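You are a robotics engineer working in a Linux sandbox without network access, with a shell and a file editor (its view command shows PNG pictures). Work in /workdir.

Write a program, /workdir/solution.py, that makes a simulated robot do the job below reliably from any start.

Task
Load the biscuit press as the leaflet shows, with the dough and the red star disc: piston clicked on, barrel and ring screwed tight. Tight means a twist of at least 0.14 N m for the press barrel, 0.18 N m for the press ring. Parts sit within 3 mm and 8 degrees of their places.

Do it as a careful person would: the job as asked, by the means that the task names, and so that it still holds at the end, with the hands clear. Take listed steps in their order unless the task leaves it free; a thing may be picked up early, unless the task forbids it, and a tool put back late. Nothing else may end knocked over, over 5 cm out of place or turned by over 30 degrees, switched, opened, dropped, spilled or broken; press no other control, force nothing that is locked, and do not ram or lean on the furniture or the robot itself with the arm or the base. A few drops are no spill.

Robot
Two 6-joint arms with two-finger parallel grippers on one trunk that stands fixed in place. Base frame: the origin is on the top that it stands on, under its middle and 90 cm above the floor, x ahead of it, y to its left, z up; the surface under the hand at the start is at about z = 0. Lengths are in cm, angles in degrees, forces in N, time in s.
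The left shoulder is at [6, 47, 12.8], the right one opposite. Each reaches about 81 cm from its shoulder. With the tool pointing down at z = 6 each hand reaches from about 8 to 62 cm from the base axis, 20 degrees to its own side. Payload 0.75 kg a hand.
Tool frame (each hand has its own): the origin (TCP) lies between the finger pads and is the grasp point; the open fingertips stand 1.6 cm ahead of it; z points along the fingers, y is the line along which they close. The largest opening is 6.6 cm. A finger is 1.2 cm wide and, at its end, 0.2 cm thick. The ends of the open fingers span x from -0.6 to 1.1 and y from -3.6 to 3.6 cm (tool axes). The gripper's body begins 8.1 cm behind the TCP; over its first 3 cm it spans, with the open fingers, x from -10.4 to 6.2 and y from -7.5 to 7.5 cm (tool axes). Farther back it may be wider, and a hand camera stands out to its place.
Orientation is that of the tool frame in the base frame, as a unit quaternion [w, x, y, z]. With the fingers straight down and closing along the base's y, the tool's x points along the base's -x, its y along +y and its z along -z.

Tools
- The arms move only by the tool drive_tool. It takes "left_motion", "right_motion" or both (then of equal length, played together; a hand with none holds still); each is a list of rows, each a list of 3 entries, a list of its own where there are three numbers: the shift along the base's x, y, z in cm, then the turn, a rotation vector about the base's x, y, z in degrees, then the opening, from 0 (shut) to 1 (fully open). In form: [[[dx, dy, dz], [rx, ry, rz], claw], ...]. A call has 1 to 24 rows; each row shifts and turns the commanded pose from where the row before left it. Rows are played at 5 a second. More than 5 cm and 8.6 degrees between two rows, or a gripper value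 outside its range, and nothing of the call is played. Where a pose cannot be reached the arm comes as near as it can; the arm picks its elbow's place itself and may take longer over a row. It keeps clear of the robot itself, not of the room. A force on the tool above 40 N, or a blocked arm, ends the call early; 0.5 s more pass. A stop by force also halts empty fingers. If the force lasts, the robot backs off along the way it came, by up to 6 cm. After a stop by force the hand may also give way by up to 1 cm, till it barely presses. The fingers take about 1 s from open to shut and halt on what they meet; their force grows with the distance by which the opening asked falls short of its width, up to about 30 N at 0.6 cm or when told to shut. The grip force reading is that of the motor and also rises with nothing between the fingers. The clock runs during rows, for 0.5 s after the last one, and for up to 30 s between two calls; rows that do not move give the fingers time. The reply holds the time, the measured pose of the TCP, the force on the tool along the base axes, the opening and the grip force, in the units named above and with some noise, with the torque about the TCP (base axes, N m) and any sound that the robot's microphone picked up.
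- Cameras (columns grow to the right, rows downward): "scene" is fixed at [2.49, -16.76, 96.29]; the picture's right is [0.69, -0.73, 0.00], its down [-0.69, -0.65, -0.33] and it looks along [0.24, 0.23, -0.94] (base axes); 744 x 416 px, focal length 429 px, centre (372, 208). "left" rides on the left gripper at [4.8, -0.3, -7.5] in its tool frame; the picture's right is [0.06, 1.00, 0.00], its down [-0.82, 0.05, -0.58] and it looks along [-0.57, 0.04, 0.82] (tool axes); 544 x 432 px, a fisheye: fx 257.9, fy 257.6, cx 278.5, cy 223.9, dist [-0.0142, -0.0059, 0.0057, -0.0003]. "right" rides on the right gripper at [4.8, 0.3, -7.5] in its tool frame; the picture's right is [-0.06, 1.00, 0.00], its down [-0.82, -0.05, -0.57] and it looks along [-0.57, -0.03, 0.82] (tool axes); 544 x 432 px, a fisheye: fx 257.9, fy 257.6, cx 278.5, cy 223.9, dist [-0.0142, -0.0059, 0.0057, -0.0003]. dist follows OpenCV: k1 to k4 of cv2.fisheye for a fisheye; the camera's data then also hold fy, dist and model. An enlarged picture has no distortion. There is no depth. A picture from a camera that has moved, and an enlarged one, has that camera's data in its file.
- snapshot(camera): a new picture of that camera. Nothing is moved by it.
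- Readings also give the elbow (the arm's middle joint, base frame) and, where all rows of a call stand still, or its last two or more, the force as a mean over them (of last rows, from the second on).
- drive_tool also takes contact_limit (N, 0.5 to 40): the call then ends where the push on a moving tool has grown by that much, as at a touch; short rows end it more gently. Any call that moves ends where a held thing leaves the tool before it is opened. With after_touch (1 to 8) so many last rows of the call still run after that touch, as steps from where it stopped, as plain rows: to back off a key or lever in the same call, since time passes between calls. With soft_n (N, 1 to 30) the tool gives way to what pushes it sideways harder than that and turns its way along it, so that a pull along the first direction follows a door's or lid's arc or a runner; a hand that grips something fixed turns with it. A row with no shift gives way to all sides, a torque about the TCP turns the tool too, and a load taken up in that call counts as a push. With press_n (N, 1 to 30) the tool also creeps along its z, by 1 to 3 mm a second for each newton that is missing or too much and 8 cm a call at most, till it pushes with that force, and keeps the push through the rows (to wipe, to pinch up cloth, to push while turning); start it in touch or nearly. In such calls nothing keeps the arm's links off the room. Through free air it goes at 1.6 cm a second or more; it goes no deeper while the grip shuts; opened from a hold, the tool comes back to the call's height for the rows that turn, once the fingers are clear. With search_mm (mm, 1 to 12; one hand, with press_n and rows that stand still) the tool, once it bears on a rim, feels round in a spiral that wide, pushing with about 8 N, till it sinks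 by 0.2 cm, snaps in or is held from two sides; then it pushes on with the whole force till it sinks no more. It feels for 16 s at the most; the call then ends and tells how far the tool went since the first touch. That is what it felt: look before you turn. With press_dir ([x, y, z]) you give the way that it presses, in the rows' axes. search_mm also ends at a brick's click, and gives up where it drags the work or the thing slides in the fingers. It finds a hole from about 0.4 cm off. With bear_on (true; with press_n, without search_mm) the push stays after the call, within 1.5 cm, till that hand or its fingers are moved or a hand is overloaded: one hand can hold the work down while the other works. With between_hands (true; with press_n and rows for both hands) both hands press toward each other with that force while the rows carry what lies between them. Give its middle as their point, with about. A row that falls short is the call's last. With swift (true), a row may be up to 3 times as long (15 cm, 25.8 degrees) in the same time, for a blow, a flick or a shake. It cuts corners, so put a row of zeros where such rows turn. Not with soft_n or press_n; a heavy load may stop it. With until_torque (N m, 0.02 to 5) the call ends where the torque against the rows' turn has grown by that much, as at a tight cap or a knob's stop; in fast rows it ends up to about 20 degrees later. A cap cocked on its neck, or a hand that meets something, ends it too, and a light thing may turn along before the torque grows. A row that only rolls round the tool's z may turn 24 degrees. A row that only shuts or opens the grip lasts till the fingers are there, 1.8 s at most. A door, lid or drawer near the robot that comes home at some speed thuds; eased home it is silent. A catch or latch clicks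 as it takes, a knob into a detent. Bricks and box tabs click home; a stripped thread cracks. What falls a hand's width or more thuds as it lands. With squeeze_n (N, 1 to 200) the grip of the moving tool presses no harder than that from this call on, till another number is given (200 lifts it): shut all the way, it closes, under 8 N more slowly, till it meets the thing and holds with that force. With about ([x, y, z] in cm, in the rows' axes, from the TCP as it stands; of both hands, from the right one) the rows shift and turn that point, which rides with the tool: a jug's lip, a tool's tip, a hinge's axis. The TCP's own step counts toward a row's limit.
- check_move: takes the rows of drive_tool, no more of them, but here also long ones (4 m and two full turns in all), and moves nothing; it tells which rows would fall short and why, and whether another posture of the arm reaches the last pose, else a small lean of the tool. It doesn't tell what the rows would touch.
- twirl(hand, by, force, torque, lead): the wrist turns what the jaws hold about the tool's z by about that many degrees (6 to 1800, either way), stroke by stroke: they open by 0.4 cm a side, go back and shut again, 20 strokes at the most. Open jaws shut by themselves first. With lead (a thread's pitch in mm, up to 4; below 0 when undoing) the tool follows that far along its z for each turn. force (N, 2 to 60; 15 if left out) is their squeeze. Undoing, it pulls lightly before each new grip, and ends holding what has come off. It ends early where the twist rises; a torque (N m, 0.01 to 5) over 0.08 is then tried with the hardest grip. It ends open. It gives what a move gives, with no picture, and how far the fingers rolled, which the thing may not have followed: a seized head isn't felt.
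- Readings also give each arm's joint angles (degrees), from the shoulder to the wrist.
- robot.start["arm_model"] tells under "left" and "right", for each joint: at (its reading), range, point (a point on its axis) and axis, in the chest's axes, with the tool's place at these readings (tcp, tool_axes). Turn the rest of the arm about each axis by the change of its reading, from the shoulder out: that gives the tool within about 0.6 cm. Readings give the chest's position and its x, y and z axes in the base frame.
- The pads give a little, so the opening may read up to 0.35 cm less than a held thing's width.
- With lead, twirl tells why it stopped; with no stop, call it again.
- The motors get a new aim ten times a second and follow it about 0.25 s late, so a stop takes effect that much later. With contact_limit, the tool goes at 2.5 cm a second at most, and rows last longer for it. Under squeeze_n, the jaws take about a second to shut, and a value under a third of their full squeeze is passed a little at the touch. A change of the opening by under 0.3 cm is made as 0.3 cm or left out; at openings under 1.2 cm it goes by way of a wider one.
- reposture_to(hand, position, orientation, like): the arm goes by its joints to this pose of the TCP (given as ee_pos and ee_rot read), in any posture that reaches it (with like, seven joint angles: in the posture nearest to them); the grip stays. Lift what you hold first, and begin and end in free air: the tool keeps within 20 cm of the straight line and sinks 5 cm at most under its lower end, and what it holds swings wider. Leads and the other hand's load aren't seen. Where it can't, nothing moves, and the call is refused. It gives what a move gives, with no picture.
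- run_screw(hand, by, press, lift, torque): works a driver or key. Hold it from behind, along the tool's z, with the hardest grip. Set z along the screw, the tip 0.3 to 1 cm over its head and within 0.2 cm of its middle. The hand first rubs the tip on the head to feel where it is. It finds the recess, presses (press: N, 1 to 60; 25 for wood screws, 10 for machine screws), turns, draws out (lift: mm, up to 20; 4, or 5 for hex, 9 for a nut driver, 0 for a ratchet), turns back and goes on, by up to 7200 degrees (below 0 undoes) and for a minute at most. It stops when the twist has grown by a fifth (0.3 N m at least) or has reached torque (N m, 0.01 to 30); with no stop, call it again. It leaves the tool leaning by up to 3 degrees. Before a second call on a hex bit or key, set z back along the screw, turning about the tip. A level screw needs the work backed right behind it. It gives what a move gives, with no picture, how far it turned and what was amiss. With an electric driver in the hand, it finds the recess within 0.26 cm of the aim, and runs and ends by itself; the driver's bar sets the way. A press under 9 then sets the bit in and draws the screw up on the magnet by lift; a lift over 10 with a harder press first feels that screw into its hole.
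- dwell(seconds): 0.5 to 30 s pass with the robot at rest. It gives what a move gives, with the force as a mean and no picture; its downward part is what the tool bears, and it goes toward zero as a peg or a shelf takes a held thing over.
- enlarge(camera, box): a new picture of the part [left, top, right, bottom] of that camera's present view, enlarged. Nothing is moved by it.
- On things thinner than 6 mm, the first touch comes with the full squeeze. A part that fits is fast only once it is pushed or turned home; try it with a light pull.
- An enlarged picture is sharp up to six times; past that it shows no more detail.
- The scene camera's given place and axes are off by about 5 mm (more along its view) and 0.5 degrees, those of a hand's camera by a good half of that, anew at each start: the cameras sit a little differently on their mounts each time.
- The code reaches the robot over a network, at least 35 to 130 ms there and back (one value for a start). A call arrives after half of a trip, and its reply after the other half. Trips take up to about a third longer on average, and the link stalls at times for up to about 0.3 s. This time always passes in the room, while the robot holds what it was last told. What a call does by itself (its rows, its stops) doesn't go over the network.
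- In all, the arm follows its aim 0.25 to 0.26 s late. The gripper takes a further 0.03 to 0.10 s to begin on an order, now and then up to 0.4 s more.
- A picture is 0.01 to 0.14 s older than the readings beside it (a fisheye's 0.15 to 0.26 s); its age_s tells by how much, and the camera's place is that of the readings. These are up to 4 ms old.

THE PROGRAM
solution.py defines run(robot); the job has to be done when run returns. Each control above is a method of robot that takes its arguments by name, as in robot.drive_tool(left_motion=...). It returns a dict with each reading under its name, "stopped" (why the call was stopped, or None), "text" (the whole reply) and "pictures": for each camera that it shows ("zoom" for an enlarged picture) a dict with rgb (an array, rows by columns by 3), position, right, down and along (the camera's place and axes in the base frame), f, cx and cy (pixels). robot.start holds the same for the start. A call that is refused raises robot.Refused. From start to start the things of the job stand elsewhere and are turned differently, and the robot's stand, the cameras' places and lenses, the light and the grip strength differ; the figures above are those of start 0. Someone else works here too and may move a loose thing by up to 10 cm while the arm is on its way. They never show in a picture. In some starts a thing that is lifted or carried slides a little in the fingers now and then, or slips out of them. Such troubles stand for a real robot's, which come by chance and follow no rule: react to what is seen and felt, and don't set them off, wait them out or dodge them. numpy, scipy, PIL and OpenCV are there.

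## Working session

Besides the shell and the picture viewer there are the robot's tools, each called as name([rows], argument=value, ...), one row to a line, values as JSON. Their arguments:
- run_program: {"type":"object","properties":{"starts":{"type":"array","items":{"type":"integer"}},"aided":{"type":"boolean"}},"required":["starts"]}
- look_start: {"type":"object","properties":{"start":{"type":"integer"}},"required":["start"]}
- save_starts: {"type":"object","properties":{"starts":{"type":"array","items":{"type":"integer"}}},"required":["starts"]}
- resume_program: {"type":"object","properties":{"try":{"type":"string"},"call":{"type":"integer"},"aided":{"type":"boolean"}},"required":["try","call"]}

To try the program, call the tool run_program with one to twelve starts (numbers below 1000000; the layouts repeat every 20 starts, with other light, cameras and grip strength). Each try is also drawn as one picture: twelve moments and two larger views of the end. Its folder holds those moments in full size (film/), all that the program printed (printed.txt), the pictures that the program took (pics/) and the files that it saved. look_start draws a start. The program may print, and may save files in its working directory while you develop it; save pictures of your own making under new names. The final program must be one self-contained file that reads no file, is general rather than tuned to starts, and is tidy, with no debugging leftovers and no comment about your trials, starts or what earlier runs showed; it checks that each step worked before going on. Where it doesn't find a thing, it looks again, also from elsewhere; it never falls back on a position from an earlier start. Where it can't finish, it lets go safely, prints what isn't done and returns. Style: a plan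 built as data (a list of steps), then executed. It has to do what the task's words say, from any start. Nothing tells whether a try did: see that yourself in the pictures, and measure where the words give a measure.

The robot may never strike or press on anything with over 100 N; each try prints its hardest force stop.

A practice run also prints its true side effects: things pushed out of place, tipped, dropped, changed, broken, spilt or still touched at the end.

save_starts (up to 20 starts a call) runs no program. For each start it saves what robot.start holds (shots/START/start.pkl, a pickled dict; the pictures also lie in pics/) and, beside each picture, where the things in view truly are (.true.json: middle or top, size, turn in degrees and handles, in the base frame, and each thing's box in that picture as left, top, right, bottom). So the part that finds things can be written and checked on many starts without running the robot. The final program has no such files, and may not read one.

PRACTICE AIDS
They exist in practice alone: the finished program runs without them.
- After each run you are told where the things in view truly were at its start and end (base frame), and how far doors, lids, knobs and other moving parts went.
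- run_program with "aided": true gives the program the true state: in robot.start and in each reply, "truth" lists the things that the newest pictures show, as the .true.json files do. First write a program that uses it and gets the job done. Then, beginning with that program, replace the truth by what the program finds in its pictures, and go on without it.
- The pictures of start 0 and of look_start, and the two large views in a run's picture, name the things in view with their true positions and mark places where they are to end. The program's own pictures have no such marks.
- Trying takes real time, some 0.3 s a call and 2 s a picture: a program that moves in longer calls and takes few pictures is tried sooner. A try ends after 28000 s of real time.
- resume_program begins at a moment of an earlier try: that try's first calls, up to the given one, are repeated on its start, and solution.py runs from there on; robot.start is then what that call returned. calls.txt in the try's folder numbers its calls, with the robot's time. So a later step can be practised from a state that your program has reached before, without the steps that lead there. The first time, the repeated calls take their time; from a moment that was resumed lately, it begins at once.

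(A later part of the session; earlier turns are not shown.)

```bash
cd /workdir && cat src/e_job.py
```

```text
# ----------------------------------------------------------------- the job

# floor: about how high its foot is at first; grip: the fingertips' height on it; width: the opening when it is held;
# squeeze: the grip's force; rest and seat: its foot's height on the press when let go and at the end;
# twist: what counts as tight.
Part = namedtuple("Part", "floor grip width squeeze rest seat twist")
FULL_SQUEEZE = 200
PARTS = {
    "head": Part(0.0, 4.3, 5.3, FULL_SQUEEZE, 0.0, 0.0, None),
    "barrel": Part(0.3, 10.2, 4.9, FULL_SQUEEZE, 6.75, 6.0, 0.14),
    "dough": Part(0.3, 6.6, 3.5, 4.5, 11.9, 9.3, None),
    "disc": Part(1.2, 0.5, 4.8, FULL_SQUEEZE, 17.4, 17.4, None),
    "ring": Part(0.3, 0.95, 5.65, FULL_SQUEEZE, 17.7, 16.9, 0.18),
    "piston": Part(0.3, 0.95, 4.05, FULL_SQUEEZE, 7.7, 7.5, None),
}
PITCH = 0.3
LEANS = (0, 10, 18, 25, 31, 37, 43)
OVER_LOW_THINGS, OVER_TALL_THINGS = 5.0, 15.0
GOOD_MATCH, CLEAR_MATCH = 0.45, 0.62
VIEWS = [np.array([x, y, 0.0]) for x, y in [(24, 19), (24, -19), (22, 0), (34, 16), (34, -16), (15, 20), (15, -20),
                                             (33, -1), (26, 32), (26, -32), (14, -1), (39, 28), (39, -28)]]

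Transfer = namedtuple("Transfer", "cost arm yaw lean")


def gripping(place, height, yaw, lean=0.0):
    """The tool's pose for holding a part, with the fingertips' lowest corner at that height on it."""
    slope = np.sin(np.radians(lean))
    pad = np.array([0.9 * slope, 0.0, Fingers.TIP])
    rotation = hand_rotation(yaw, lean)
    tool = Pose(place.p + (height + (Fingers.NEAR - pad[0]) * slope) * UP - rotation @ pad, rotation)
    return tool.turned(swing(UP, place.axis), place.p)


def approach(tool, depth):
    """The way in to a grip that lies at some depth below a part's top: high above, near, and just above."""
    near = tool.raised(depth + 2.5)
    back = max(3.0, (OVER_TALL_THINGS - near.at(Fingers.TIP)[2]) / -near.axis[2])
    return near.shifted(-back * near.axis), near, tool.raised(depth + 1.0)


def carrying(grasp, foot, rotation):
    """The tool's pose, about so turned, that stands the held part upright with its foot at a point."""
    tool = Pose(np.zeros(3), rotation)
    part = tool * grasp
    return tool.turned(swing(part.axis, UP), part.p).shifted(foot - part.p)


def peering(tool):
    """A pose near this one from which the camera sees past the held part to where it goes."""
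    return tool * Pose([-2.5, 0.0, -3.5])


class Cell:
    """The robot, what it knows of the things on the table, and the steps of the job."""

    def __init__(self, robot):
        self.robot, self.readings, self.estimates = robot, robot.start, Estimates()
        self.arms = [Arm(self, "left"), Arm(self, "right")]
        self.known = {}    # how the loose things whose places are known are turned; the head stands for the press
        self.lost = {}     # where to look first for the others
        self.fitted = {}   # the heights of the parts on the press
        self.free_twist = {}
        self.snapped = False

    def order(self, control, **arguments):
        try:
            self.readings = getattr(self.robot, control)(**arguments)
        except self.robot.Refused as reason:
            raise Trouble(str(reason))
        self.snapped |= "snap" in self.readings["text"]
        return self.readings["stopped"]

    # what stands where

    def shape(self, name):
        shape = SHAPES[name]
        for part, z in self.fitted.items() if name == "head" else ():
            shape = shape.under(SHAPES[part], z, centred=part != "dough")
        return shape

    def held_shape(self, arm):
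        shape = self.shape(arm.held)
        soft = PARTS[arm.held].squeeze < FULL_SQUEEZE
        return Squashed(shape, (arm.opening() + 0.07) / (2 * shape.radius)) if soft else shape

    def place(self, name):
        return Pose(self.estimates[name], self.known[name])

    def remember(self, name, pose, spread):
        flat = tilt_of(pose) < 6
        self.known[name] = np.eye(3) if flat else turn(swing(UP, pose.axis))
        middle = self.shape(name).middle
        foot = pose.at(middle) - middle * self.known[name][:, 2]
        if name == "head" and flat:
            self.estimates.reset(name, foot * [1, 1, 0], [spread, spread, 0.02])
        else:
            self.estimates.reset(name, foot, [spread] * 3)

    def lose(self, name):
        self.lost[name] = self.estimates[name]
        del self.known[name]
        return Trouble(f"the {name} is not where it was")

    def on_press(self, z):
        return self.place("head").at(z)

    def things(self, but=()):
        return [(self.shape(name), self.place(name)) for name in self.known if name not in but]

    def clearance(self, arm, tools, but=()):
        """How near the hand and what it holds come to the things, at these poses."""
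        body = HAND if arm.held is None else np.vstack([HAND, arm.grasp.outward(self.shape(arm.held).corners)])
        points = np.vstack([tool.outward(body) for tool in tools])
        things = self.things(but) + [(MAST, Pose(np.zeros(3)))]
        return min(shape.distance(place.inward(points)) for shape, place in things)

    # looking

    def blockers(self, arm, tool, but=()):
        held = [(self.held_shape(arm), tool * arm.grasp)] if arm.held and arm.held not in but else []
        return [(Fingers(arm.opening()), tool)] + held + self.things(but)

    def measure(self, arm, name, shape, guess, reach, tilt):
        """Fits a shape to an enlarged picture of the place where it is thought to be."""
        camera, tool = arm.photograph(guess.outward(shape.corners), reach + 0.5)
        spread = [reach, reach, max(0.3, reach / 2), tilt, tilt, 1]
        fit = find_shape(camera, shape, guess, reach, spread, self.blockers(arm, tool(), but=[name]))
        return fit, camera, tool

    def learn(self, arm, name, fit, camera, tool):
        """Takes from a fit both the thing's place and what is off in the arm."""
        middle, seen = self.shape(name).middle, camera.pose.inverse() * fit.pose

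        def misfit():
            pose = tool() * arm.true_mount() * seen
            return np.r_[pose.at(middle) - self.estimates[name] - middle * UP, swing(UP, pose.axis)[:2]]

        noise = fit.covariance[:5, :5] + np.diag([0.015, 0.015, 0.03, 0.15, 0.15]) ** 2
        for _ in range(2):
            if self.estimates.update(misfit, noise, gate=5):
                self.known[name] = np.eye(3)
                return
            self.estimates.loosen(name, [1.0, 1.0, 0.0 if name == "head" else 0.7])
        self.remember(name, fit.pose, 0.5)

    def sight(self, arm, name, reach):
        """Looks closely at a thing whose place is about known."""
        fit, camera, tool = self.measure(arm, name, self.shape(name), self.place(name), reach, 3)
        if fit.match < GOOD_MATCH:
            raise self.lose(name)
        self.learn(arm, name, fit, camera, tool)

    def sight_top(self, arm):
        """The pose of the press as its top shows it; the top is what the next part has to meet."""
        press = self.shape("head")
        fit = self.measure(arm, "head", press.top(3.2), self.place("head"), 0.5, 0.5)[0]
        if fit.match < GOOD_MATCH:
            raise self.lose("head")
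        return Pose(fit.pose.at(press.height) - press.height * UP)

    def sight_on_press(self, arm, name, z):
        """Fits the topmost part of the press. Gives the fit and its foot's height."""
        shape, own = SHAPES[name].top(3.2), "head" if name in self.fitted else name
        fit = self.measure(arm, own, shape, Pose(self.on_press(z)), 0.7, 4)[0]
        return fit, fit.pose.at(shape.height)[2] - shape.height - self.on_press(0)[2]

    def check_grip(self, arm):
        """Makes sure that the part is held, and tells whether it was seen how it sits in the fingers."""
        if not self.holds(arm):
            raise Trouble(f"the {arm.held} is not held as it should be")
        shape, hand = self.held_shape(arm), arm.pose()
        camera, tool = arm.photograph((hand * arm.grasp).outward(shape.corners), 1.5)
        blockers, fits = self.blockers(arm, tool(), but=[arm.held]), []
        for pivot in (0, 10, -10, 20, -20, 32, -32):
            guess = tool() * arm.grasp.turned([0, pivot, 0], Fingers.TIP * UP)
            fits.append(find_shape(camera, shape, guess, 1.0, [0.7, 0.7, 0.5, 4, 4, 1], blockers))
            if fits[0].match > CLEAR_MATCH:
                break
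        best = max(fits, key=lambda fit: fit.match + 0.05 * (fit is fits[0]))
        if best.match > GOOD_MATCH:
            arm.grasp = tool().inverse() * best.pose
        return best.match > GOOD_MATCH

    def holds(self, arm):
        return arm.held is not None and abs(arm.opening() - PARTS[arm.held].width) < 0.5

    def missing(self):
        return [name for name in PARTS if name not in self.known and name not in self.fitted]

    def find_all(self):
        """Looks from one place after another till every loose thing is found."""
        views = [self.lost[name] * [1, 1, 0] for name in self.missing() if name in self.lost]
        views += sorted(VIEWS, key=lambda view: length(view - views[0])) if views else VIEWS
        for view in views:
            if self.missing():
                self.survey(view)
        if self.missing():
            raise Trouble(f"the {self.missing()[0]} is not to be seen")

    def survey(self, view):
        """Seeks the missing things round a point; what seems to be there is checked from another side."""
        arm = min(self.arms, key=lambda arm: length(view - arm.shoulder))
        rotations = [hand_rotation(arm.facing(view), lean) for lean in LEANS]
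        poses = [Pose(view, rotation) * Pose([-1.8, 0, -27]) for rotation in rotations]
        pose = next((pose for pose in poses if arm.stretch(pose) < 56 and arm.posture(pose) is not None), None)
        if pose is None:
            return
        aside = 3 * pose.R[:, 1]
        self.travel(arm, pose.shifted(aside))
        camera, tool = arm.photograph()
        survey = Survey(camera, self.blockers(arm, tool()))
        guesses = [(name, camera.pose.inverse() * guess) for name in self.missing()
                   for score, guess in survey.candidates(self.shape(name), self.paints(name), PARTS[name].floor)[:2]
                   if score > 0.4]
        if guesses:
            arm.move(pose.shifted(-aside))
        for name, seen in guesses:
            if name in self.missing():
                self.confirm(arm, name, tool() * arm.true_mount() * seen)

    def paints(self, name):
        return PAINTS[name][:1] if name == "head" and self.fitted else PAINTS[name]

    def confirm(self, arm, name, guess):
        shape = self.shape(name)
        fit, camera, tool = self.measure(arm, name, shape, guess, 0.8, 3)
        moved = length(fit.pose.at(shape.middle) - guess.at(shape.middle))
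        if fit.match > 0.55 and fit.seen > 0.7 and moved < 1.5 and abs(fit.pose.p[2] - PARTS[name].floor) < 2.5:
            self.known[name] = np.eye(3)
            floor = np.r_[fit.pose.p[:2], PARTS[name].floor]
            self.estimates.reset(name, floor, [3.0, 3.0, 0.02 + PARTS[name].floor / 2])
            self.learn(arm, name, fit, camera, tool)

    # getting about

    def travel(self, arm, goal):
        """Goes to a pose by a way that clears the things, once the other arm has made room."""
        for other in self.arms:
            if other is not arm and not other.bent_up():
                self.park(other)
        self.go(arm, goal)

    def go(self, arm, goal):
        start = arm.pose()
        least = min(start.p[2], goal.p[2])
        if length((goal.p - start.p)[:2]) > 6:
            hanging = start.p[2] - (start * arm.grasp).p[2] + OVER_LOW_THINGS if arm.held else 0.0
            least = max(least, hanging or OVER_TALL_THINGS + Fingers.TIP)
        enough = min(2.5, self.clearance(arm, [goal]) - 0.3)
        for height in least + 1.5 * np.arange(16):
            first, second = (pose.raised(max(0.0, height - pose.p[2])) for pose in (start, goal))
            if self.clearance(arm, arm.path(first, second, arm.roll())[0]) > enough:
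                break
        arm.move(first, second, goal)

    def park(self, arm):
        spot = np.array([24.0, np.sign(arm.shoulder[1]) * 37.0, 26.0])
        goal = Pose(spot, hand_rotation(arm.facing(spot)))
        if arm.bent_up():
            back = arm.pose() * Pose([0, 0, -7])
            arm.move(back, back.raised(14), speed=1.5)
            arm.bend_wrist(goal, 90)
        elif length(arm.pose().p - spot) > 4:
            self.go(arm, goal)

    def upright_arm(self):
        """The arm that best reaches over the press with its hand upright."""
        top = Pose(self.on_press(self.shape("head").height))
        tools = {arm: gripping(top, 2, arm.facing(top.p)) for arm in self.arms if not arm.bent_up()}
        arm = min(tools, key=lambda arm: arm.stretch(tools[arm]))
        if arm.posture(tools[arm]) is None:
            raise Trouble("the press is out of reach")
        return arm

    def plan_transfer(self, name, foot):
        """Chooses the arm, and the hand's yaw and lean, for taking a part and bringing its foot to a point."""
        place, height, options = self.place(name), PARTS[name].grip, []
        beside = [name, "head"] if place.p[2] > 5 else [name]
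        for arm in self.arms:
            for lean in LEANS:
                there = peering(gripping(Pose(foot), height, arm.facing(foot), lean))
                if arm.posture(there) is None:
                    continue
                for aside in range(-150, 151, 15):
                    yaw = arm.facing(place.p) + aside
                    tool = gripping(place, height, yaw, lean)
                    tools = [tool, *approach(tool, self.shape(name).height - height)]
                    strain = sum(max(0.0, arm.stretch(pose) - 55.5) for pose in (there, tools[1]))
                    crowding = max(0.0, 2.2 - self.clearance(arm, tools, but=beside))
                    cost = lean / 10 + abs(aside) / 100 + strain + 3 * crowding + arm.stretch(tool) / 4
                    options.append((Transfer(cost, arm, yaw, lean), tools, crowding))
        for transfer, tools, crowding in sorted(options, key=lambda option: option[0].cost):
            if crowding < 2.0 and all(transfer.arm.posture(tool) is not None for tool in tools[:2]):
                return transfer
        raise Trouble(f"no way to take the {name} and bring it to its place")

    # handling

    def take(self, name, transfer):
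        arm, part = transfer.arm, PARTS[name]
        depth = self.shape(name).height - part.grip

        def tool():
            return gripping(self.place(name), part.grip, transfer.yaw, transfer.lean)

        self.travel(arm, approach(tool(), depth)[0])
        self.sight(arm, name, 1.5)
        arm.move(approach(tool(), depth)[1], speed=1.5)
        arm.descend(approach(tool(), depth)[2], within=0.15)
        self.sight(arm, name, 0.7)
        if arm.descend(tool(), stride=0.4) > 0.45:
            raise Trouble(f"the fingers met something at the {name}")
        arm.ease_off()
        arm.set_opening(0, part.squeeze)
        place = self.place(name) * Pose(np.zeros(3), turn(transfer.yaw * UP))
        arm.held, arm.grasp = name, arm.pose().inverse() * place
        self.lose(name)
        arm.rise(1.5)
        self.check_grip(arm)

    def let_go(self, arm, clear):
        """Opens the hand and lifts it by that much."""
        arm.ease_off()
        arm.set_opening(arm.WIDEST)
        arm.held = None
        arm.rise(clear)

    def insert(self, arm, lean):
        """Lowers the held part into its place on the press; where it meets a rim, lifts it and tries again."""
        mouth = self.shape("head").height
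        rotation = hand_rotation(arm.facing(self.on_press(0)), lean)

        def outlook():
            return peering(carrying(arm.grasp, self.on_press(mouth), rotation))

        self.travel(arm, outlook().raised(1))
        self.sight(arm, "head", 1.5)
        for miss in [np.zeros(3)] * 3 + list(circle(0.12, 0, 4)):
            arm.descend(outlook().raised(-1), within=0.3)
            self.check_grip(arm)
            entered = self.enter(arm, self.sight_top(arm).shifted(miss), rotation)
            self.estimates.loosen("head", [0.2, 0.2, 0])
            if entered:
                return
            arm.ease_off()
            arm.rise(mouth + 1 - (arm.pose() * arm.grasp).p[2])
            self.check_grip(arm)
            arm.move(outlook(), speed=1)
            self.sight(arm, "head", 0.8)
        raise Trouble(f"the {arm.held} does not go into its place")

    def enter(self, arm, press, rotation):
        """Tells whether the held part went all the way down. A soft grip hides a touch, so it is watched too."""
        part, mouth = PARTS[arm.held], self.shape("head").height

        def lower(z, within, stride):
            return arm.descend(carrying(arm.grasp, press.at(z), rotation), arm.grasp.p, within, stride) < 0.4

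        lower(mouth + 0.35, 0.06, 3.0)
        if part.squeeze < FULL_SQUEEZE:
            if not (lower(mouth - 0.9, 0.2, 0.35) and self.check_grip(arm)):
                return False
            foot = press.inward((arm.pose() * arm.grasp).p)
            if length(foot[:2]) > 0.6 or foot[2] > mouth - 0.4:
                return False
        return lower(part.rest, 0.3, 0.35)

    def come_over(self, name, aside):
        """Brings the nearer hand upright over the top of the press. Gives the arm, its yaw and the press's pose."""
        self.find_all()
        top, arm = self.shape("head").height, self.upright_arm()
        yaw = arm.facing(self.on_press(0)) + aside
        self.travel(arm, gripping(Pose(self.on_press(top)), 2, yaw))
        self.sight(arm, "head", 1.2)
        arm.descend(gripping(Pose(self.on_press(top)), 0.7, yaw), within=0.15)
        fit, z = self.sight_on_press(arm, name, self.fitted[name])
        if fit.match > GOOD_MATCH:
            self.fitted[name] = float(np.clip(z, PARTS[name].seat, PARTS[name].rest))
        return arm, yaw, self.sight_top(arm)

    def grip_to_turn(self, name):
        arm, yaw, press = self.come_over(name, 158)
        if arm.descend(gripping(press, self.fitted[name] + PARTS[name].grip, yaw), within=0.08, stride=0.4) > 0.45:
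            raise Trouble(f"the fingers met something at the {name}")
        arm.set_opening(0)
        self.estimates.loosen("head", [0.5, 0.5, 0])
        if abs(arm.opening() - PARTS[name].width) > 0.3:
            raise Trouble(f"the {name} is not held as it should be")
        return arm, press.p

    def from_the_side(self, arm, back):
        """The pose of a level hand that is so far from holding the barrel."""
        foot = self.on_press(0)
        return gripping(Pose(foot), 10.5, arm.facing(foot), 86) * Pose([0, 0, 0.6 - back])

    def steady(self, arm):
        """Takes hold of the barrel from the side."""
        for each in self.arms:
            self.park(each)
        arm.bend_wrist(self.from_the_side(arm, 9).raised(14), -60)
        arm.move(self.from_the_side(arm, 9))
        for reach, way in ((2.0, (7, 5.5, 4.5)), (0.8, (3.5, 2.5, 1.5, 0.7, 0, 0))):
            self.sight(arm, "head", reach)
            for back in way:
                arm.step(self.from_the_side(arm, back))
        arm.set_opening(0)
        self.estimates.loosen("head", [0.3, 0.3, 0])
        if abs(arm.opening() - PARTS["barrel"].width) > 0.3:
            raise Trouble("the barrel is not held as it should be")

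    def leave_press(self, arm):
        arm.ease_off()
        self.remember("head", Pose(arm.pose().at(1.0)), 0.4)
        self.let_go(arm, self.on_press(self.shape("head").height)[2] + 0.7 - arm.pose().at(Fingers.TIP)[2])

    # the steps

    def prepare(self, _):
        for arm in sorted(self.arms, key=lambda arm: abs(arm.pose().p[1])):
            self.park(arm)
            if not arm.calibrate_mount():
                raise Trouble(f"the {arm.side} fingers do not show clearly")

    def put_on(self, name):
        self.find_all()
        part = PARTS[name]
        transfer = self.plan_transfer(name, self.on_press(self.shape("head").height))
        self.take(name, transfer)
        self.insert(transfer.arm, transfer.lean)
        self.lost[name] = self.on_press(0)
        self.let_go(transfer.arm, SHAPES[name].height - part.grip + 1.0)
        height = part.rest if part.rest < part.seat + 1 else part.seat
        fit, z = self.sight_on_press(transfer.arm, name, height)
        if fit.match < GOOD_MATCH:
            raise Trouble(f"the {name} is not on the press")
        if z > height + 0.3 or tilt_of(fit.pose) > 5:
            self.remember(name, fit.pose, 0.3)
            raise Trouble(f"the {name} does not sit right")
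        self.fitted[name] = height

    def click(self, name):
        arm, yaw, press = self.come_over(name, 0)
        arm.set_opening(2.4)
        goal = gripping(press, self.shape("head").height, yaw) * Pose([-0.3, 0, 0])
        arm.descend(goal.raised(0.2), within=0.08)
        for _ in range(20):
            if self.snapped or arm.bearing() > 31:
                break
            arm.bear(goal.p, 40)
        self.estimates.loosen("head", [0.5, 0.5, 0])
        arm.ease_off()
        arm.rise(1.0)
        arm.set_opening(arm.WIDEST)
        if not self.snapped:
            raise Trouble(f"the {name} did not click")
        self.fitted[name] = PARTS[name].seat

    def screw(self, name):
        """Runs a part down its thread. The hand bears on it, so that the table's friction holds the press."""
        part, twists = PARTS[name], []
        for _ in range(7):
            arm, spot = self.grip_to_turn(name)
            seated, left = False, self.fitted[name] - part.seat
            while arm.roll() < 128 and not seated:
                stopped = arm.bear(spot, 6 if left > 0.12 else 10, 40, until_torque=0.1)
                twists.append(arm.twist())
                left -= PITCH * 40 / 360
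                seated = stopped or twists[-1] > np.median(twists) + 0.12 or left < -0.15
            self.fitted[name] = part.seat + max(left, 0.0)
            self.leave_press(arm)
            if seated and self.sight_on_press(arm, name, self.fitted[name])[1] < part.seat + 0.2:
                self.fitted[name], self.free_twist[name] = part.seat, float(np.clip(np.median(twists), 0.03, 0.12))
                return
        raise Trouble(f"the {name} does not run down its thread")

    def tighten(self, name, most=22.0, angle=4.0):
        """Turns on in small steps till the twist is well over what counts as tight.

        It bears down with that force at most, and less where the pads begin to slide down the part.
        """
        part = PARTS[name]
        arm, spot = self.grip_to_turn(name)
        lowest = arm.pose().p[2] - min(2.5, part.grip - 0.4)
        twists, force, best = [0.0] * 3, min(most, 15.0), 0.0
        while best < 1.8 * part.twist and arm.pose().p[2] > lowest and len(twists) < 50:
            height = arm.pose().p[2]
            arm.bear(spot, force, angle if arm.bearing() > force - 7 else 0)
            twists.append(arm.twist() - self.free_twist[name])
            force = min(most, force + (1.0 if arm.pose().p[2] > height - 0.12 else -1.5))
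            best = max(best, np.mean(twists[-3:]))
        self.leave_press(arm)
        if best < part.twist + 0.06:
            raise Trouble(f"the {name} is not tight")

    def hold_and_tighten(self, name):
        self.find_all()
        holder = next(arm for arm in self.arms if arm is not self.upright_arm())
        self.steady(holder)
        self.tighten(name, most=7.0, angle=2.0)
        holder.set_opening(holder.WIDEST)
        self.park(holder)

    def clear_away(self, _):
        for arm in self.arms:
            self.park(arm)

    def recover(self):
        """After trouble: sets down what is held, and gets the hands open and clear."""
        for arm in self.arms:
            if self.holds(arm):
                foot = self.lost[arm.held]
                self.go(arm, carrying(arm.grasp, foot + 2 * UP, arm.pose().R))
                arm.descend(carrying(arm.grasp, foot - 0.1 * UP, arm.pose().R), arm.grasp.p, 0.2, stride=0.4)
            elif arm.held:
                self.lost[arm.held] = (arm.pose().p + self.lost[arm.held]) / 2
            if not arm.bent_up() and (arm.claw < 1 or arm.bearing() > arm.TOUCH):
                self.let_go(arm, 3)
        for arm in self.arms:
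            if arm.bent_up():
                arm.set_opening(arm.WIDEST)
                self.park(arm)


PLAN = [
    (Cell.prepare, "cameras"),
    (Cell.put_on, "piston"),
    (Cell.click, "piston"),
    (Cell.put_on, "barrel"),
    (Cell.screw, "barrel"),
    (Cell.tighten, "barrel"),
    (Cell.put_on, "dough"),
    (Cell.put_on, "disc"),
    (Cell.put_on, "ring"),
    (Cell.screw, "ring"),
    (Cell.hold_and_tighten, "ring"),
    (Cell.clear_away, "hands"),
]
```

```bash
cd /workdir && cat src/b_vision.py src/b_zdetect.py exp/dbg.py exp/r1.py seg.sh last.sh; cat layouts.txt | head -30
```

```text
# ------------------------------------------------------------------ vision

class Camera:
    """A lens (pinhole or fisheye) at a pose."""

    def __init__(self, picture, pose=None):
        u, _, v = np.linalg.svd(np.column_stack([picture["right"], picture["down"], picture["along"]]))
        self.pose = pose or Pose(picture["position"], u @ v)
        self.f = np.array([picture["f"], picture.get("fy", picture["f"])])
        self.centre = np.array([picture["cx"], picture["cy"]]) - 0.5
        self.dist = picture["dist"] if picture.get("model") == "fisheye" else None
        self.rgb = picture["rgb"]
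        self.size = np.array(self.rgb.shape[1::-1])
        self.tones = np.sqrt(self.rgb * np.float32(255))

    def pixels(self, points):
        q = self.pose.inward(points)
        if self.dist is None:
            return q[..., :2] / np.maximum(q[..., 2:], 1e-3) * self.f + self.centre
        r = np.maximum(np.hypot(q[..., 0], q[..., 1]), 1e-9)
        angle = np.arctan2(r, q[..., 2])
        bent = angle * np.polyval(np.r_[self.dist[::-1], 1.0], angle ** 2)
        return q[..., :2] * (bent / r)[..., None] * self.f + self.centre

    def inside(self, pixels, border=3):
        ok = ((pixels > border) & (pixels < self.size - 1 - border)).all(-1)
        if self.dist is not None:
            ok &= np.linalg.norm(pixels - self.centre, axis=-1) < 1.03 * self.f[0]
        return ok

    def sample(self, image, pixels):
        x, y = (np.float32(pixels[..., k]) for k in (0, 1))
        return cv2.remap(image, x, y, cv2.INTER_LINEAR, borderMode=cv2.BORDER_REPLICATE)


Fit = namedtuple("Fit", "pose match seen covariance")


def shown_edges(camera, shape, pose, blockers, gap):
    """Edge points of a shape that show in the picture, their pixels and the edge normals there."""
    eye = camera.pose.p
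    spacing = gap * length(pose.at(shape.middle) - eye) / camera.f[0]
    points, tangents = shape.outline(pose.inward(eye), spacing)
    points, tangents = pose.outward(points), tangents @ pose.R.T
    shown = camera.inside(camera.pixels(points))
    for other, place in blockers:
        shown &= ~other.hides(place.inward(points), place.inward(eye), 0.04)
    pixels = camera.pixels(points[shown])
    along = unit(camera.pixels(points[shown] + 1e-3 * tangents[shown]) - pixels)
    return points[shown], pixels, along[:, ::-1] * [1, -1], float(shown.mean())


def edge_peaks(camera, pixels, normals, reach):
    """The colour steps across each edge point: their offsets in pixels and their weights."""
    s = np.arange(-reach - 3, reach + 3.01, 0.5)
    along = normals[:, ::-1] * [-1, 1]
    profile = sum(camera.sample(camera.tones, (pixels + k * along)[:, None] + s[:, None] * normals[:, None])
                  for k in (-1.5, 0, 1.5)) / 3
    slope = 2 * np.linalg.norm(gaussian_filter1d(profile, 1.6, axis=1, order=1), axis=2)
    before, here, after = slope[:, :-2], slope[:, 1:-1], slope[:, 2:]
    strength = np.where((here > before) & (here >= after) & (np.abs(s[1:-1]) < reach), here, 0)
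    offset = s[1:-1] + 0.25 * (before - after) / np.minimum(before - 2 * here + after, -1e-6)
    best = np.argsort(-strength, axis=1)[:, :6]
    strength = np.take_along_axis(strength, best, 1)
    return np.where(strength > 0, np.take_along_axis(offset, best, 1), 0), strength ** 2 / (strength ** 2 + 25)


def fit_edges(camera, shape, guess, spread, blockers=(), widths=(8, 5, 3, 1.5, 1, 1)):
    """Moves a shape from its guessed pose till its edges lie on the picture's.

    spread: how far it may be off in its three shifts and three turns.
    """
    stiffness = np.diag(np.asarray(spread, float) ** -2)
    pose, total = guess, np.zeros(6)
    for width in widths:
        points, pixels, normals, seen = shown_edges(camera, shape, pose, blockers, max(5, width))
        if len(points) < 12:
            return Fit(guess, 0.0, 0.0, np.linalg.inv(stiffness))
        pivot = pose.at(shape.middle)
        moves = list(np.eye(3)) + [np.radians(np.cross(e, points - pivot)) for e in np.eye(3)]
        rates = np.stack([((camera.pixels(points + 1e-3 * m) - pixels) * normals).sum(1) * 1e3 for m in moves], 1)
        offsets, weights = edge_peaks(camera, pixels, normals, int(2.5 * width + 2))
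        step = np.zeros(6)
        for _ in range(8):
            errors = offsets - (rates @ step)[:, None]
            votes = weights * np.exp(-0.5 * (errors / width) ** 2)
            support = votes.sum(1)
            trust = support / (support + 0.3) / (2 * width) ** 2
            information = rates.T @ (rates * trust[:, None]) + stiffness
            pull = rates.T @ (trust * (votes * errors).sum(1) / (support + 1e-9))
            step += np.linalg.solve(information, pull - stiffness @ (total + step))
        total += step
        pose = pose.turned(step[3:], pivot).shifted(step[:3])
    return Fit(pose, float(votes.max(1).mean()), seen, np.linalg.inv(information))


def edge_tensor(tones):
    gy, gx = np.gradient(cv2.GaussianBlur(tones, (0, 0), 0.8), axis=(0, 1))
    return np.stack([(gx * gx).sum(2), (gx * gy).sum(2), (gy * gy).sum(2)], -1)


def edge_agreement(tensor, normals):
    """Near 1 where the picture has a clear edge across these normals, near 0 elsewhere."""
    nx, ny = normals[..., 0], normals[..., 1]
    across = tensor[..., 0] * nx * nx + 2 * tensor[..., 1] * nx * ny + tensor[..., 2] * ny * ny
    return (across / (tensor[..., 0] + tensor[..., 2] + 16)) ** 2


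def likely_shifts(camera, shape, guess, blockers, reach, count):
    """Shifts across the view, within reach, at which the shape's edges meet many of the picture's."""
    scale = length(guess.at(shape.middle) - camera.pose.p) / camera.f[0]
    coarse = max(1.0, 0.1 / scale)
    _, pixels, normals, _ = shown_edges(camera, shape, guess, blockers, 2 * coarse)
    if len(pixels) < 12:
        return [np.zeros(3)]
    tensor = edge_tensor(cv2.resize(camera.tones, None, fx=1 / coarse, fy=1 / coarse, interpolation=cv2.INTER_AREA))
    n = int(reach / scale / coarse) + 1
    tensor = np.pad(tensor, ((n + 1, n + 1), (n + 1, n + 1), (0, 0)))
    score = sum(edge_agreement(tensor[v:v + 2 * n + 1, u:u + 2 * n + 1], normal)
                for (u, v), normal in zip(np.round((pixels + 0.5) / coarse + 0.5).astype(int), normals))
    score = cv2.GaussianBlur(score, (0, 0), 0.8)
    rows, columns = np.nonzero(score == maximum_filter(score, 5))
    order = np.argsort(-score[rows, columns])[:count]
    anchor = guess.at(shape.middle)
    rates = np.stack([(camera.pixels(anchor + 1e-3 * e) - camera.pixels(anchor)) * 1e3 for e in np.eye(3)], 1)
    return [np.linalg.pinv(rates) @ (np.array([columns[k] - n, rows[k] - n]) * coarse) for k in order]


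def find_shape(camera, shape, guess, reach, spread, blockers=()):
    """The best fit of a shape within reach of a guessed pose."""
    starts = [np.zeros(3)] + likely_shifts(camera, shape, guess, blockers, reach, 2)
    fits = [fit_edges(camera, shape, guess.shifted(s), spread, blockers, widths)
            for s in starts for widths in ((12, 8, 5, 3, 1.5, 1, 1), (4, 3, 2, 1, 1))]
    return max(fits, key=lambda f: f.match * min(1.0, 0.7 + f.seen))


# Colours by their lowest and highest brightness, green and blue; all against the table's grey and the last two
# against red.
COLOURS = {
    "red": ([0.6, 0.0, 0.0], [9.0, 0.62, 0.62]),
    "tan": ([0.6, 0.75, 0.48], [9.0, 1.02, 0.89]),
    "pale": ([0.85, 0.88, 0.88], [9.0, 1.2, 1.35]),
    "dark": ([0.0, 0.0, 0.0], [0.82, 9.0, 9.0]),
}
# Where each part shows its colours: (colour, radius, z).
PAINTS = {
    "head": [("dark", 3.6, 1.4), ("pale", 1.4, 7.2)],
    "piston": [("pale", 0.3, 1.8), ("pale", 1.4, 1.8)],
    "barrel": [("dark", 1.2, 12.0), ("pale", 2.38, 12.0)],
    "dough": [("tan", 1.0, 7.8), ("tan", 2.0, 6.0)],
    "disc": [("red", 2.0, 1.0)],
    "ring": [("dark", 2.35, 1.8)],
}
# The same for the tall parts, where they have fallen over.
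SIDE_PAINTS = {"barrel": [("red", 2.5, 2.7)], "dough": [("tan", 2.0, 1.2), ("tan", 2.0, 6.6)]}


TABLE = np.array([[x, y, 0.0] for x in range(6, 54, 4) for y in range(-44, 45, 4)])


class Survey:
    """A wide picture of the table, made ready for seeking parts in it."""

    STEPS = np.array([[x, y, 0.0] for x in np.arange(-2, 2, 0.2) for y in np.arange(-2, 2, 0.2)])
    STRIDES = np.array([[x, y, 0.0] for x in np.arange(-1.7, 2, 0.67) for y in np.arange(-1.7, 2, 0.67)])

    def __init__(self, camera, blockers):
        self.camera, self.blockers = camera, blockers
        rgb = np.float32(camera.rgb)
        pixels = camera.pixels(TABLE)
        self.in_view = TABLE[camera.inside(pixels)]
        table = camera.sample(rgb, pixels[camera.inside(pixels)][None])[0]
        level = table.max(1)
        rgb /= np.median(table[(np.ptp(table, axis=1) < 0.3 * level) & (level > 0.4 * np.percentile(level, 80))], 0)
        features = np.dstack([rgb.max(2), rgb[..., 1:] / (rgb[..., :1] + 1e-3)])
        self.colours = {name: np.float32(((features >= low) & (features <= high)).all(2))
                        for name, (low, high) in COLOURS.items()}
        self.tensor = edge_tensor(camera.tones)

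    def painted(self, shape, paints, pose, shifts):
        """How well the part's colours show, at each of these shifts from a pose."""
        score = np.ones(len(shifts))
        for colour, radius, z in paints:
            points = circle(radius, z, 16)
            points = pose.outward(points[~shape.hides(points, pose.inward(self.camera.pose.p))])
            if len(points):
                pixels = self.camera.pixels(points + shifts[:, None])
                score *= np.minimum(1.0, 0.1 + 1.3 * self.camera.sample(self.colours[colour], pixels).mean(1))
        return score

    def candidates(self, shape, paints, poses):
        """The two likeliest sightings of a part near any of these poses: (the pose seen, the height assumed)."""
        peaks = []
        for pose in poses:
            if self.painted(shape, paints, pose, self.STRIDES).max() < 0.15:
                continue
            upper = shape if lies(pose) else shape.top(5.1)
            points, _, normals, seen = shown_edges(self.camera, upper, pose, self.blockers, 4)
            if seen > 0.5:
                pixels = self.camera.pixels(points + self.STEPS[:, None])
                score = edge_agreement(self.camera.sample(self.tensor, pixels), normals).mean(1)
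                score *= self.painted(shape, paints, pose, self.STEPS)
                peaks.append((score.max(), pose.shifted(self.STEPS[score.argmax()])))
        found = []
        for _, guess in sorted(peaks, key=lambda peak: -peak[0])[:8]:
            spread = [0.5, 0.5, 0.3] + [free_turn(guess)] * 3
            fit = fit_edges(self.camera, shape, guess, spread, self.blockers, (3, 2, 1, 1))
            found.append((fit.match * self.painted(shape, paints, fit.pose, np.zeros((1, 3)))[0], fit.pose, guess.p[2]))
        return [candidate[1:] for candidate in sorted(found, key=lambda c: -c[0])[:2] if candidate[0] > 0.4]



# ======================= development add-on (not in the final build)
import pickle, time, traceback
np.set_printoptions(precision=2,suppress=True,linewidth=200)
class D: n=0; calls=0; tag=''; cell=None; log=None; stops=None
def note(*a): print(*a); print(*a,file=D.log)
def detail(*a): print(*a,file=D.log)
def overlay(camera,shape,fit,blockers=()):
    im=camera.tones.astype('u1').copy()
    _,px,n,_=shown_edges(camera,shape,fit.pose,blockers,7)
    if len(px):
        o,w=edge_peaks(camera,px,n,4); k=(w*np.exp(-.5*o**2)).max(1)
        for q,kk in zip(px,k): cv2.circle(im,tuple(np.round(q).astype(int)),1,(0,255,0) if kk>.3 else (255,0,255),-1)
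    return im
_find_shape=find_shape
def find_shape(camera,shape,guess,reach,spread,blockers=()):
    fit=_find_shape(camera,shape,guess,reach,spread,blockers); D.n+=1
    who=traceback.extract_stack()[-2].name
    if who=='measure': who=traceback.extract_stack()[-3].name
    cv2.imwrite(f'o{D.n:03d}_{who}.jpg',overlay(camera,shape,fit,blockers)[...,::-1])
    detail(f'   [{D.n}] {who} mid',fit.pose.at(shape.middle),'moved',fit.pose.at(shape.middle)-guess.at(shape.middle),'tilt',np.degrees(fit.pose.axis[:2]),'match %.2f seen %.2f'%(fit.match,fit.seen))
    return fit
class Counter:
    def __init__(s,robot): s.r=robot; s.start=robot.start; s.Refused=robot.Refused
    def __getattr__(s,k):
        def f(**a):
            D.calls+=1; r=getattr(s.r,k)(**a)
            if k=='drive_tool':
                c=D.cell; c.readings=r
                for arm in c.arms:
                    m=a.get(arm.side+'_motion')
                    if m:
                        st=[f.name for f in traceback.extract_stack() if f.name not in('f','order','play','step','wrapped')]
                        p=arm.pose()
                        detail(f"      {D.calls} {st[-2]}.{st[-1]} {arm.side[0]} n{len(m)} t{r['time']:.0f}",p.p,'lean',np.degrees(-p.axis[:2]),'roll %.0f N %.1f T %.2f w %.2f g %.0f'%(arm.roll(),arm.bearing(),arm.twist(),arm.opening(),arm.reading('grip_force')),*(['foot',(p*arm.grasp).p] if arm.held else []))
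                extra=[l for l in r['text'].split('\n') if not l.startswith(('left_','right_','chest','time','truth','stops so far')) and 'joints allow' not in l]
                if extra: (detail if 'torque grew' in extra[0] or 'left the tool' in extra[0] else note)('   TEXT',D.calls,extra)
            if k=='reposture_to': detail('      reposture',D.calls,r[a['hand']+'_joint angles'],r[a['hand']+'_ee_pos'],r['stopped'])
            return r
        return f
TN={'piston':'press piston','ring':'press ring','barrel':'press barrel','head':'biscuit press head','disc':'star disc','dough':'dough roll'}
def truths(c):
    T={}
    for cam in('scene','left','right'):
        for t in c.robot.snapshot(camera=cam).get('truth',[]): T[t['name']]=t
        if all(n in T for n in TN.values()): break
    return {n:T[t] for n,t in TN.items() if t in T}
def show_truth(c,tag=''):
    if 'truth' in c.robot.start:
        for n,t in truths(c).items(): detail('   TRUTH',tag,n,t['centre'],'yaw',t['yaw'],'tilt',t['tilt'],t['foot_top_z'])
_find_all=Cell.find_all
def find_all(self):
    miss=self.missing()
    if not miss: return
    try: _find_all(self)
    finally:
        if 'truth' in self.robot.start:
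            T=truths(self); line=''
            for n in miss:
                if n in T: line+=f" {n}:"+(' err %.1f'%length(self.place(n).p[:2]-T[n]['centre'][:2]) if n in self.known else ' NOT FOUND')+(f" at {T[n]['centre']} tilt {T[n]['tilt']}" if len(miss)<6 else '')
            note('   find'+line)
Cell.find_all=find_all
_cand=Survey.candidates
def candidates(self,shape,paints,floor):
    r=_cand(self,shape,paints,floor); detail('   candidates',paints[0],[(round(float(s),2),p.p.round(1).tolist()) for s,p in r[:3]]); return r
Survey.candidates=candidates
def wrap_method(cls,name,show=lambda r:r,out=note):
    f=getattr(cls,name)
    def wrapped(self,*a,**k):
        r=f(self,*a,**k); out('  ',name,*[x for x in a if isinstance(x,str)],'->',show(r)); return r
    setattr(cls,name,wrapped)
wrap_method(Cell,'plan_transfer',lambda t:'%s yaw %.0f lean %.0f cost %.1f'%(t.arm.side,t.yaw,t.lean,t.cost),detail)
wrap_method(Cell,'sight_on_press',lambda r:'%.2f match %.2f tilt %.1f'%(r[1],r[0].match,tilt_of(r[0].pose)),detail)
wrap_method(Arm,'descend',lambda z:'%.2f'%z,detail)
def checkpoint(c,tag):
    def plain(v):
        if isinstance(v,Pose): return ('POSE',v.p,v.R)
        if isinstance(v,dict): return {k:plain(x) for k,x in v.items()}
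        return v
    pickle.dump((D.calls,D.n,c.robot.start,plain({k:v for k,v in c.__dict__.items() if k not in('robot','arms','estimates')}),c.estimates.__dict__,[plain({k:a.__dict__[k] for k in('looked_from','claw','held','grasp')}) for a in c.arms]),open(f'ck_{tag}.pkl','wb'))
def restore(robot,path):
    def rich(v):
        if isinstance(v,tuple) and v and v[0]=='POSE': return Pose(v[1],v[2])
        if isinstance(v,dict): return {k:rich(x) for k,x in v.items()}
        return v
    D.calls,D.n,start,state,E,arms=pickle.load(open(path,'rb'))
    r=Counter(robot); r.start=start; c=Cell(r); c.__dict__.update(rich(state)); c.estimates.__dict__.update(E)
    for a,d in zip(c.arms,arms): a.__dict__.update(rich(d))
    return c
_tighten=Cell.tighten
def tighten(self,name,**k):
    pos=D.log.tell()
    try: _tighten(self,name,**k)
    finally:
        import re
        L=open('detail.txt').read()[pos:].split('\n'); R=[re.search(r'N (\S+) T (\S+)',l) for l in L if 'tighten.bear' in l]
        if R: note('   tighten',name,'free %.2f n %d'%(self.free_twist[name],len(R)),'N',R[-1][1],'T',*[r[2] for r in R[-5:]])
Cell.tighten=tighten
PLAN[:]=[(getattr(Cell,p[0].__name__),)+tuple(p[1:]) for p in PLAN]
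RESUME=None
def run(robot):
    D.log=open('detail.txt','w',buffering=1)
    first=0
    if RESUME: c=restore(robot,RESUME[0]); first=RESUME[1]
    else: c=Cell(Counter(robot))
    D.cell=c
    for k,(step,name) in enumerate(PLAN):
        if k<first: continue
        for attempt in range(4):
            checkpoint(c,f'{k}_{attempt}'); detail(f'STEP {k}_{attempt} {step.__name__} {name} call {D.calls} t {c.readings["time"]}')
            try:
                try:
                    step(c,name); break
                except Trouble as e:
                    note('TROUBLE',step.__name__,name,str(e)[:90],'call',D.calls); show_truth(c)
                    if 'not to be seen' in str(e): return
                    c.recover()
            except Trouble as e: note('RECOVERY FAILED',e); return
        else: note('GAVE UP'); return
        show_truth(c)
    note('DONE',c.readings['time'],D.calls)
#!/bin/bash
# seg.sh rundir from to  : detail lines between two calls
awk -v a=$2 -v b=$3 '{ if ($1 ~ /^[0-9]+$/) n=$1; if (n>=a && n<=b) print }' /workdir/runs/$1/detail.txt | grep -v "TRUTH\|descend ->" | sed 's/  */ /g; s/\[ /[/g; s/ \]/]/g' | cut -c1-${4:-170}
#!/bin/bash
cd /workdir; n=$(ls runs | sort | tail -1 | cut -d_ -f1); for d in runs/${n}_*; do echo "== $d"; cut -c1-${1:-220} $d/printed.txt; done
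--- 0 [34.3, 7.98, 23.23] [29.83, -18.9, 25.99] [  2.49 -16.76  96.29] 429.3 [0.01, 0.01, 12.8]
    bar disc [36.0, -27.8, 1.9] [5.0, 5.0, 1.0] -90.0 0 [1.4, 2.4]
    biscuit press head [22.4, -5.9, 4.4] [9.1, 9.2, 8.7] -99.0 0 [0.0, 8.7]
    biscuit press leaflet [59.2, 11.5, 13.3] [42.0, 19.3, 26.5] -88.0 0 [0.0, 26.5]
    dough roll [32.5, -17.3, 4.3] [4.0, 4.0, 7.8] -34.0 0 [0.4, 8.2]
    flower disc [26.0, -27.8, 1.9] [5.0, 5.0, 1.0] -90.0 0 [1.4, 2.4]
    press barrel [36.1, 19.9, 6.4] [5.0, 5.0, 12.0] -89.0 0 [0.4, 12.4]
    press disc tray [31.0, -23.0, 0.7] [19.0, 20.0, 1.4] -90.0 0 [0.0, 1.4]
    press parts tray [31.1, 19.8, 0.6] [19.0, 20.0, 1.2] -89.0 0 [0.0, 1.2]
    press piston [24.5, 14.5, 1.3] [4.2, 4.2, 1.8] 100.0 0 [0.4, 2.2]
    press ring [27.5, 23.1, 1.3] [5.8, 5.8, 1.8] -107.0 0 [0.4, 2.2]
    star disc [26.0, -18.2, 1.9] [5.0, 5.0, 1.0] -90.0 0 [1.4, 2.4]
--- 1 [32.72, 13.14, 23.31] [32.95, -12.47, 23.28] [-9.03 18.03 95.37] 571.5 [-0.02, 0.02, 12.81]
    bar disc [26.0, -27.8, 1.9] [5.0, 5.0, 1.0] -90.0 0 [1.4, 2.4]
    biscuit press head [13.9, -2.2, 4.4] [9.1, 9.2, 8.7] -75.0 0 [0.0, 8.7]
    biscuit press leaflet [50.1, 8.5, 13.3] [42.0, 19.3, 26.5] -92.0 0 [0.0, 26.5]
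    chopping board [55.0, -37.0, 0.7] [38.0, 25.0, 1.3] 90.0 0 [0.0, 1.3]
    dough roll [22.3, -18.2, 4.3] [4.0, 4.0, 7.8] 18.0 0 [0.4, 8.2]
    flower disc [16.0, -27.8, 1.9] [5.0, 5.0, 1.0] -90.0 0 [1.4, 2.4]
    press barrel [28.1, 21.6, 6.4] [5.0, 5.0, 12.0] -102.0 0 [0.4, 12.4]
    press disc tray [21.0, -23.0, 0.7] [19.0, 20.0, 1.4] -90.0 0 [0.0, 1.4]
    press parts tray [23.2, 22.6, 0.6] [19.0, 20.0, 1.2] -102.0 0 [0.0, 1.2]
    press piston [20.2, 16.2, 1.3] [4.2, 4.2, 1.8] 17.0 0 [0.4, 2.2]
    press ring [17.7, 25.0, 1.3] [5.8, 5.8, 1.8] -170.0 0 [0.4, 2.2]
    star disc [16.0, -18.2, 1.9] [5.0, 5.0, 1.0] -90.0 0 [1.4, 2.4]
--- 2 [28.62, 3.22, 26.05] [34.52, -23.46, 23.39] [-12.06   8.43  93.9 ] 571.5 [-0.01, 0.0, 12.8]
    bar disc [26.0, -32.8, 1.9] [5.0, 5.0, 1.0] -90.0 0 [1.4, 2.4]
    biscuit press head [18.0, -5.0, 4.4] [9.1, 9.2, 8.7] 51.0 0 [0.0, 8.7]
    biscuit press leaflet [50.3, 5.8, 13.3] [42.0, 19.3, 26.5] -80.0 0 [0.0, 26.5]
    chopping board [55.0, -42.0, 0.7] [38.0, 25.0, 1.3] 90.0 0 [0.0, 1.3]
```

```bash
cd /workdir && grep -v "^---" layouts.txt | grep -v "disc\|press\|dough" | sed 's/^ *//' | head -70; cat dev/lay.py | head -30; cat runs/023_start40/printed.txt | cut -c1-200; ls runs/023_start40 | grep -v "^o[0-9]" | head -40
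```

```text
chopping board [55.0, -37.0, 0.7] [38.0, 25.0, 1.3] 90.0 0 [0.0, 1.3]
chopping board [55.0, -42.0, 0.7] [38.0, 25.0, 1.3] 90.0 0 [0.0, 1.3]
chopping board [55.0, -37.0, 0.7] [38.0, 25.0, 1.3] 90.0 0 [0.0, 1.3]
chopping board [60.0, -32.0, 0.7] [38.0, 25.0, 1.3] 90.0 0 [0.0, 1.3]
chopping board [60.0, -32.0, 0.7] [38.0, 25.0, 1.3] 90.0 0 [0.0, 1.3]
chopping board [65.0, -42.0, 0.7] [38.0, 25.0, 1.3] 90.0 0 [0.0, 1.3]
chopping board [60.0, -32.0, 0.7] [38.0, 25.0, 1.3] 90.0 0 [0.0, 1.3]
chopping board [60.0, -37.0, 0.7] [38.0, 25.0, 1.3] 90.0 0 [0.0, 1.3]
chopping board [50.0, -37.0, 0.7] [38.0, 25.0, 1.3] 90.0 0 [0.0, 1.3]
chopping board [55.0, -42.0, 0.7] [38.0, 25.0, 1.3] 90.0 0 [0.0, 1.3]
chopping board [55.0, -37.0, 0.7] [38.0, 25.0, 1.3] 90.0 0 [0.0, 1.3]
chopping board [65.0, -42.0, 0.7] [38.0, 25.0, 1.3] 90.0 0 [0.0, 1.3]
chopping board [60.0, -42.0, 0.7] [38.0, 25.0, 1.3] 90.0 0 [0.0, 1.3]
chopping board [60.0, -42.0, 0.7] [38.0, 25.0, 1.3] 90.0 0 [0.0, 1.3]
import re,numpy as np
L={};k=None
for l in open('/workdir/layouts.txt'):
    if l.startswith('---'): k=int(l.split()[1]); L[k]={}
    else:
        m=re.match(r'\s+(.*?) \[(.*?)\] \[(.*?)\] (\S+)',l); L[k][m[1]]=(np.array(eval(m[2])),np.array(eval(m[3])),float(m[4]))
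def gap(p,t):
    c,s,y=t; a=np.radians(y); R=np.array([[np.cos(a),np.sin(a)],[-np.sin(a),np.cos(a)]]); q=np.abs(R@(p-c[:2]))-s[:2]/2
    return np.linalg.norm(np.maximum(q,0))+min(q.max(),0)
if __name__=='__main__':
  for k,T in L.items():
    h=T['biscuit press head'][0][:2]
    st=min(np.linalg.norm(np.r_[h-[6,s*47],20+1.6+20-12.8]) for s in(1,-1))
    print(k,h,'stretch %.1f'%st,'gap blue %.1f grey %.1f leaflet %.1f'%tuple(gap(h,T[n])-4.5 for n in('press parts tray','press disc tray','biscuit press leaflet')),[n for n in T if not any(w in n for w in('press','disc','dough'))])
   find head: err 0.3 barrel: err 0.5 dough: err 0.5 disc: err 0.4 ring: err 0.4 piston: err 0.3
   TEXT 124 ['heard: snap']
   tighten barrel free 0.05 n 6 N 17.2 T 0.08 0.23 0.28 0.34 0.30
TROUBLE put_on dough stopped in row 6 (right hand): the held thing left the tool; the commanded pose is now the call 372
   find dough: NOT FOUND at [38.7, -17.1, 2.9] tilt 81
TROUBLE put_on dough the dough is not to be seen call 425
calls.txt
ck_0_0.pkl
ck_1_0.pkl
ck_2_0.pkl
ck_3_0.pkl
ck_4_0.pkl
ck_5_0.pkl
ck_6_0.pkl
ck_6_1.pkl
detail.txt
film
film.png
pics
printed.txt
solution.py
```

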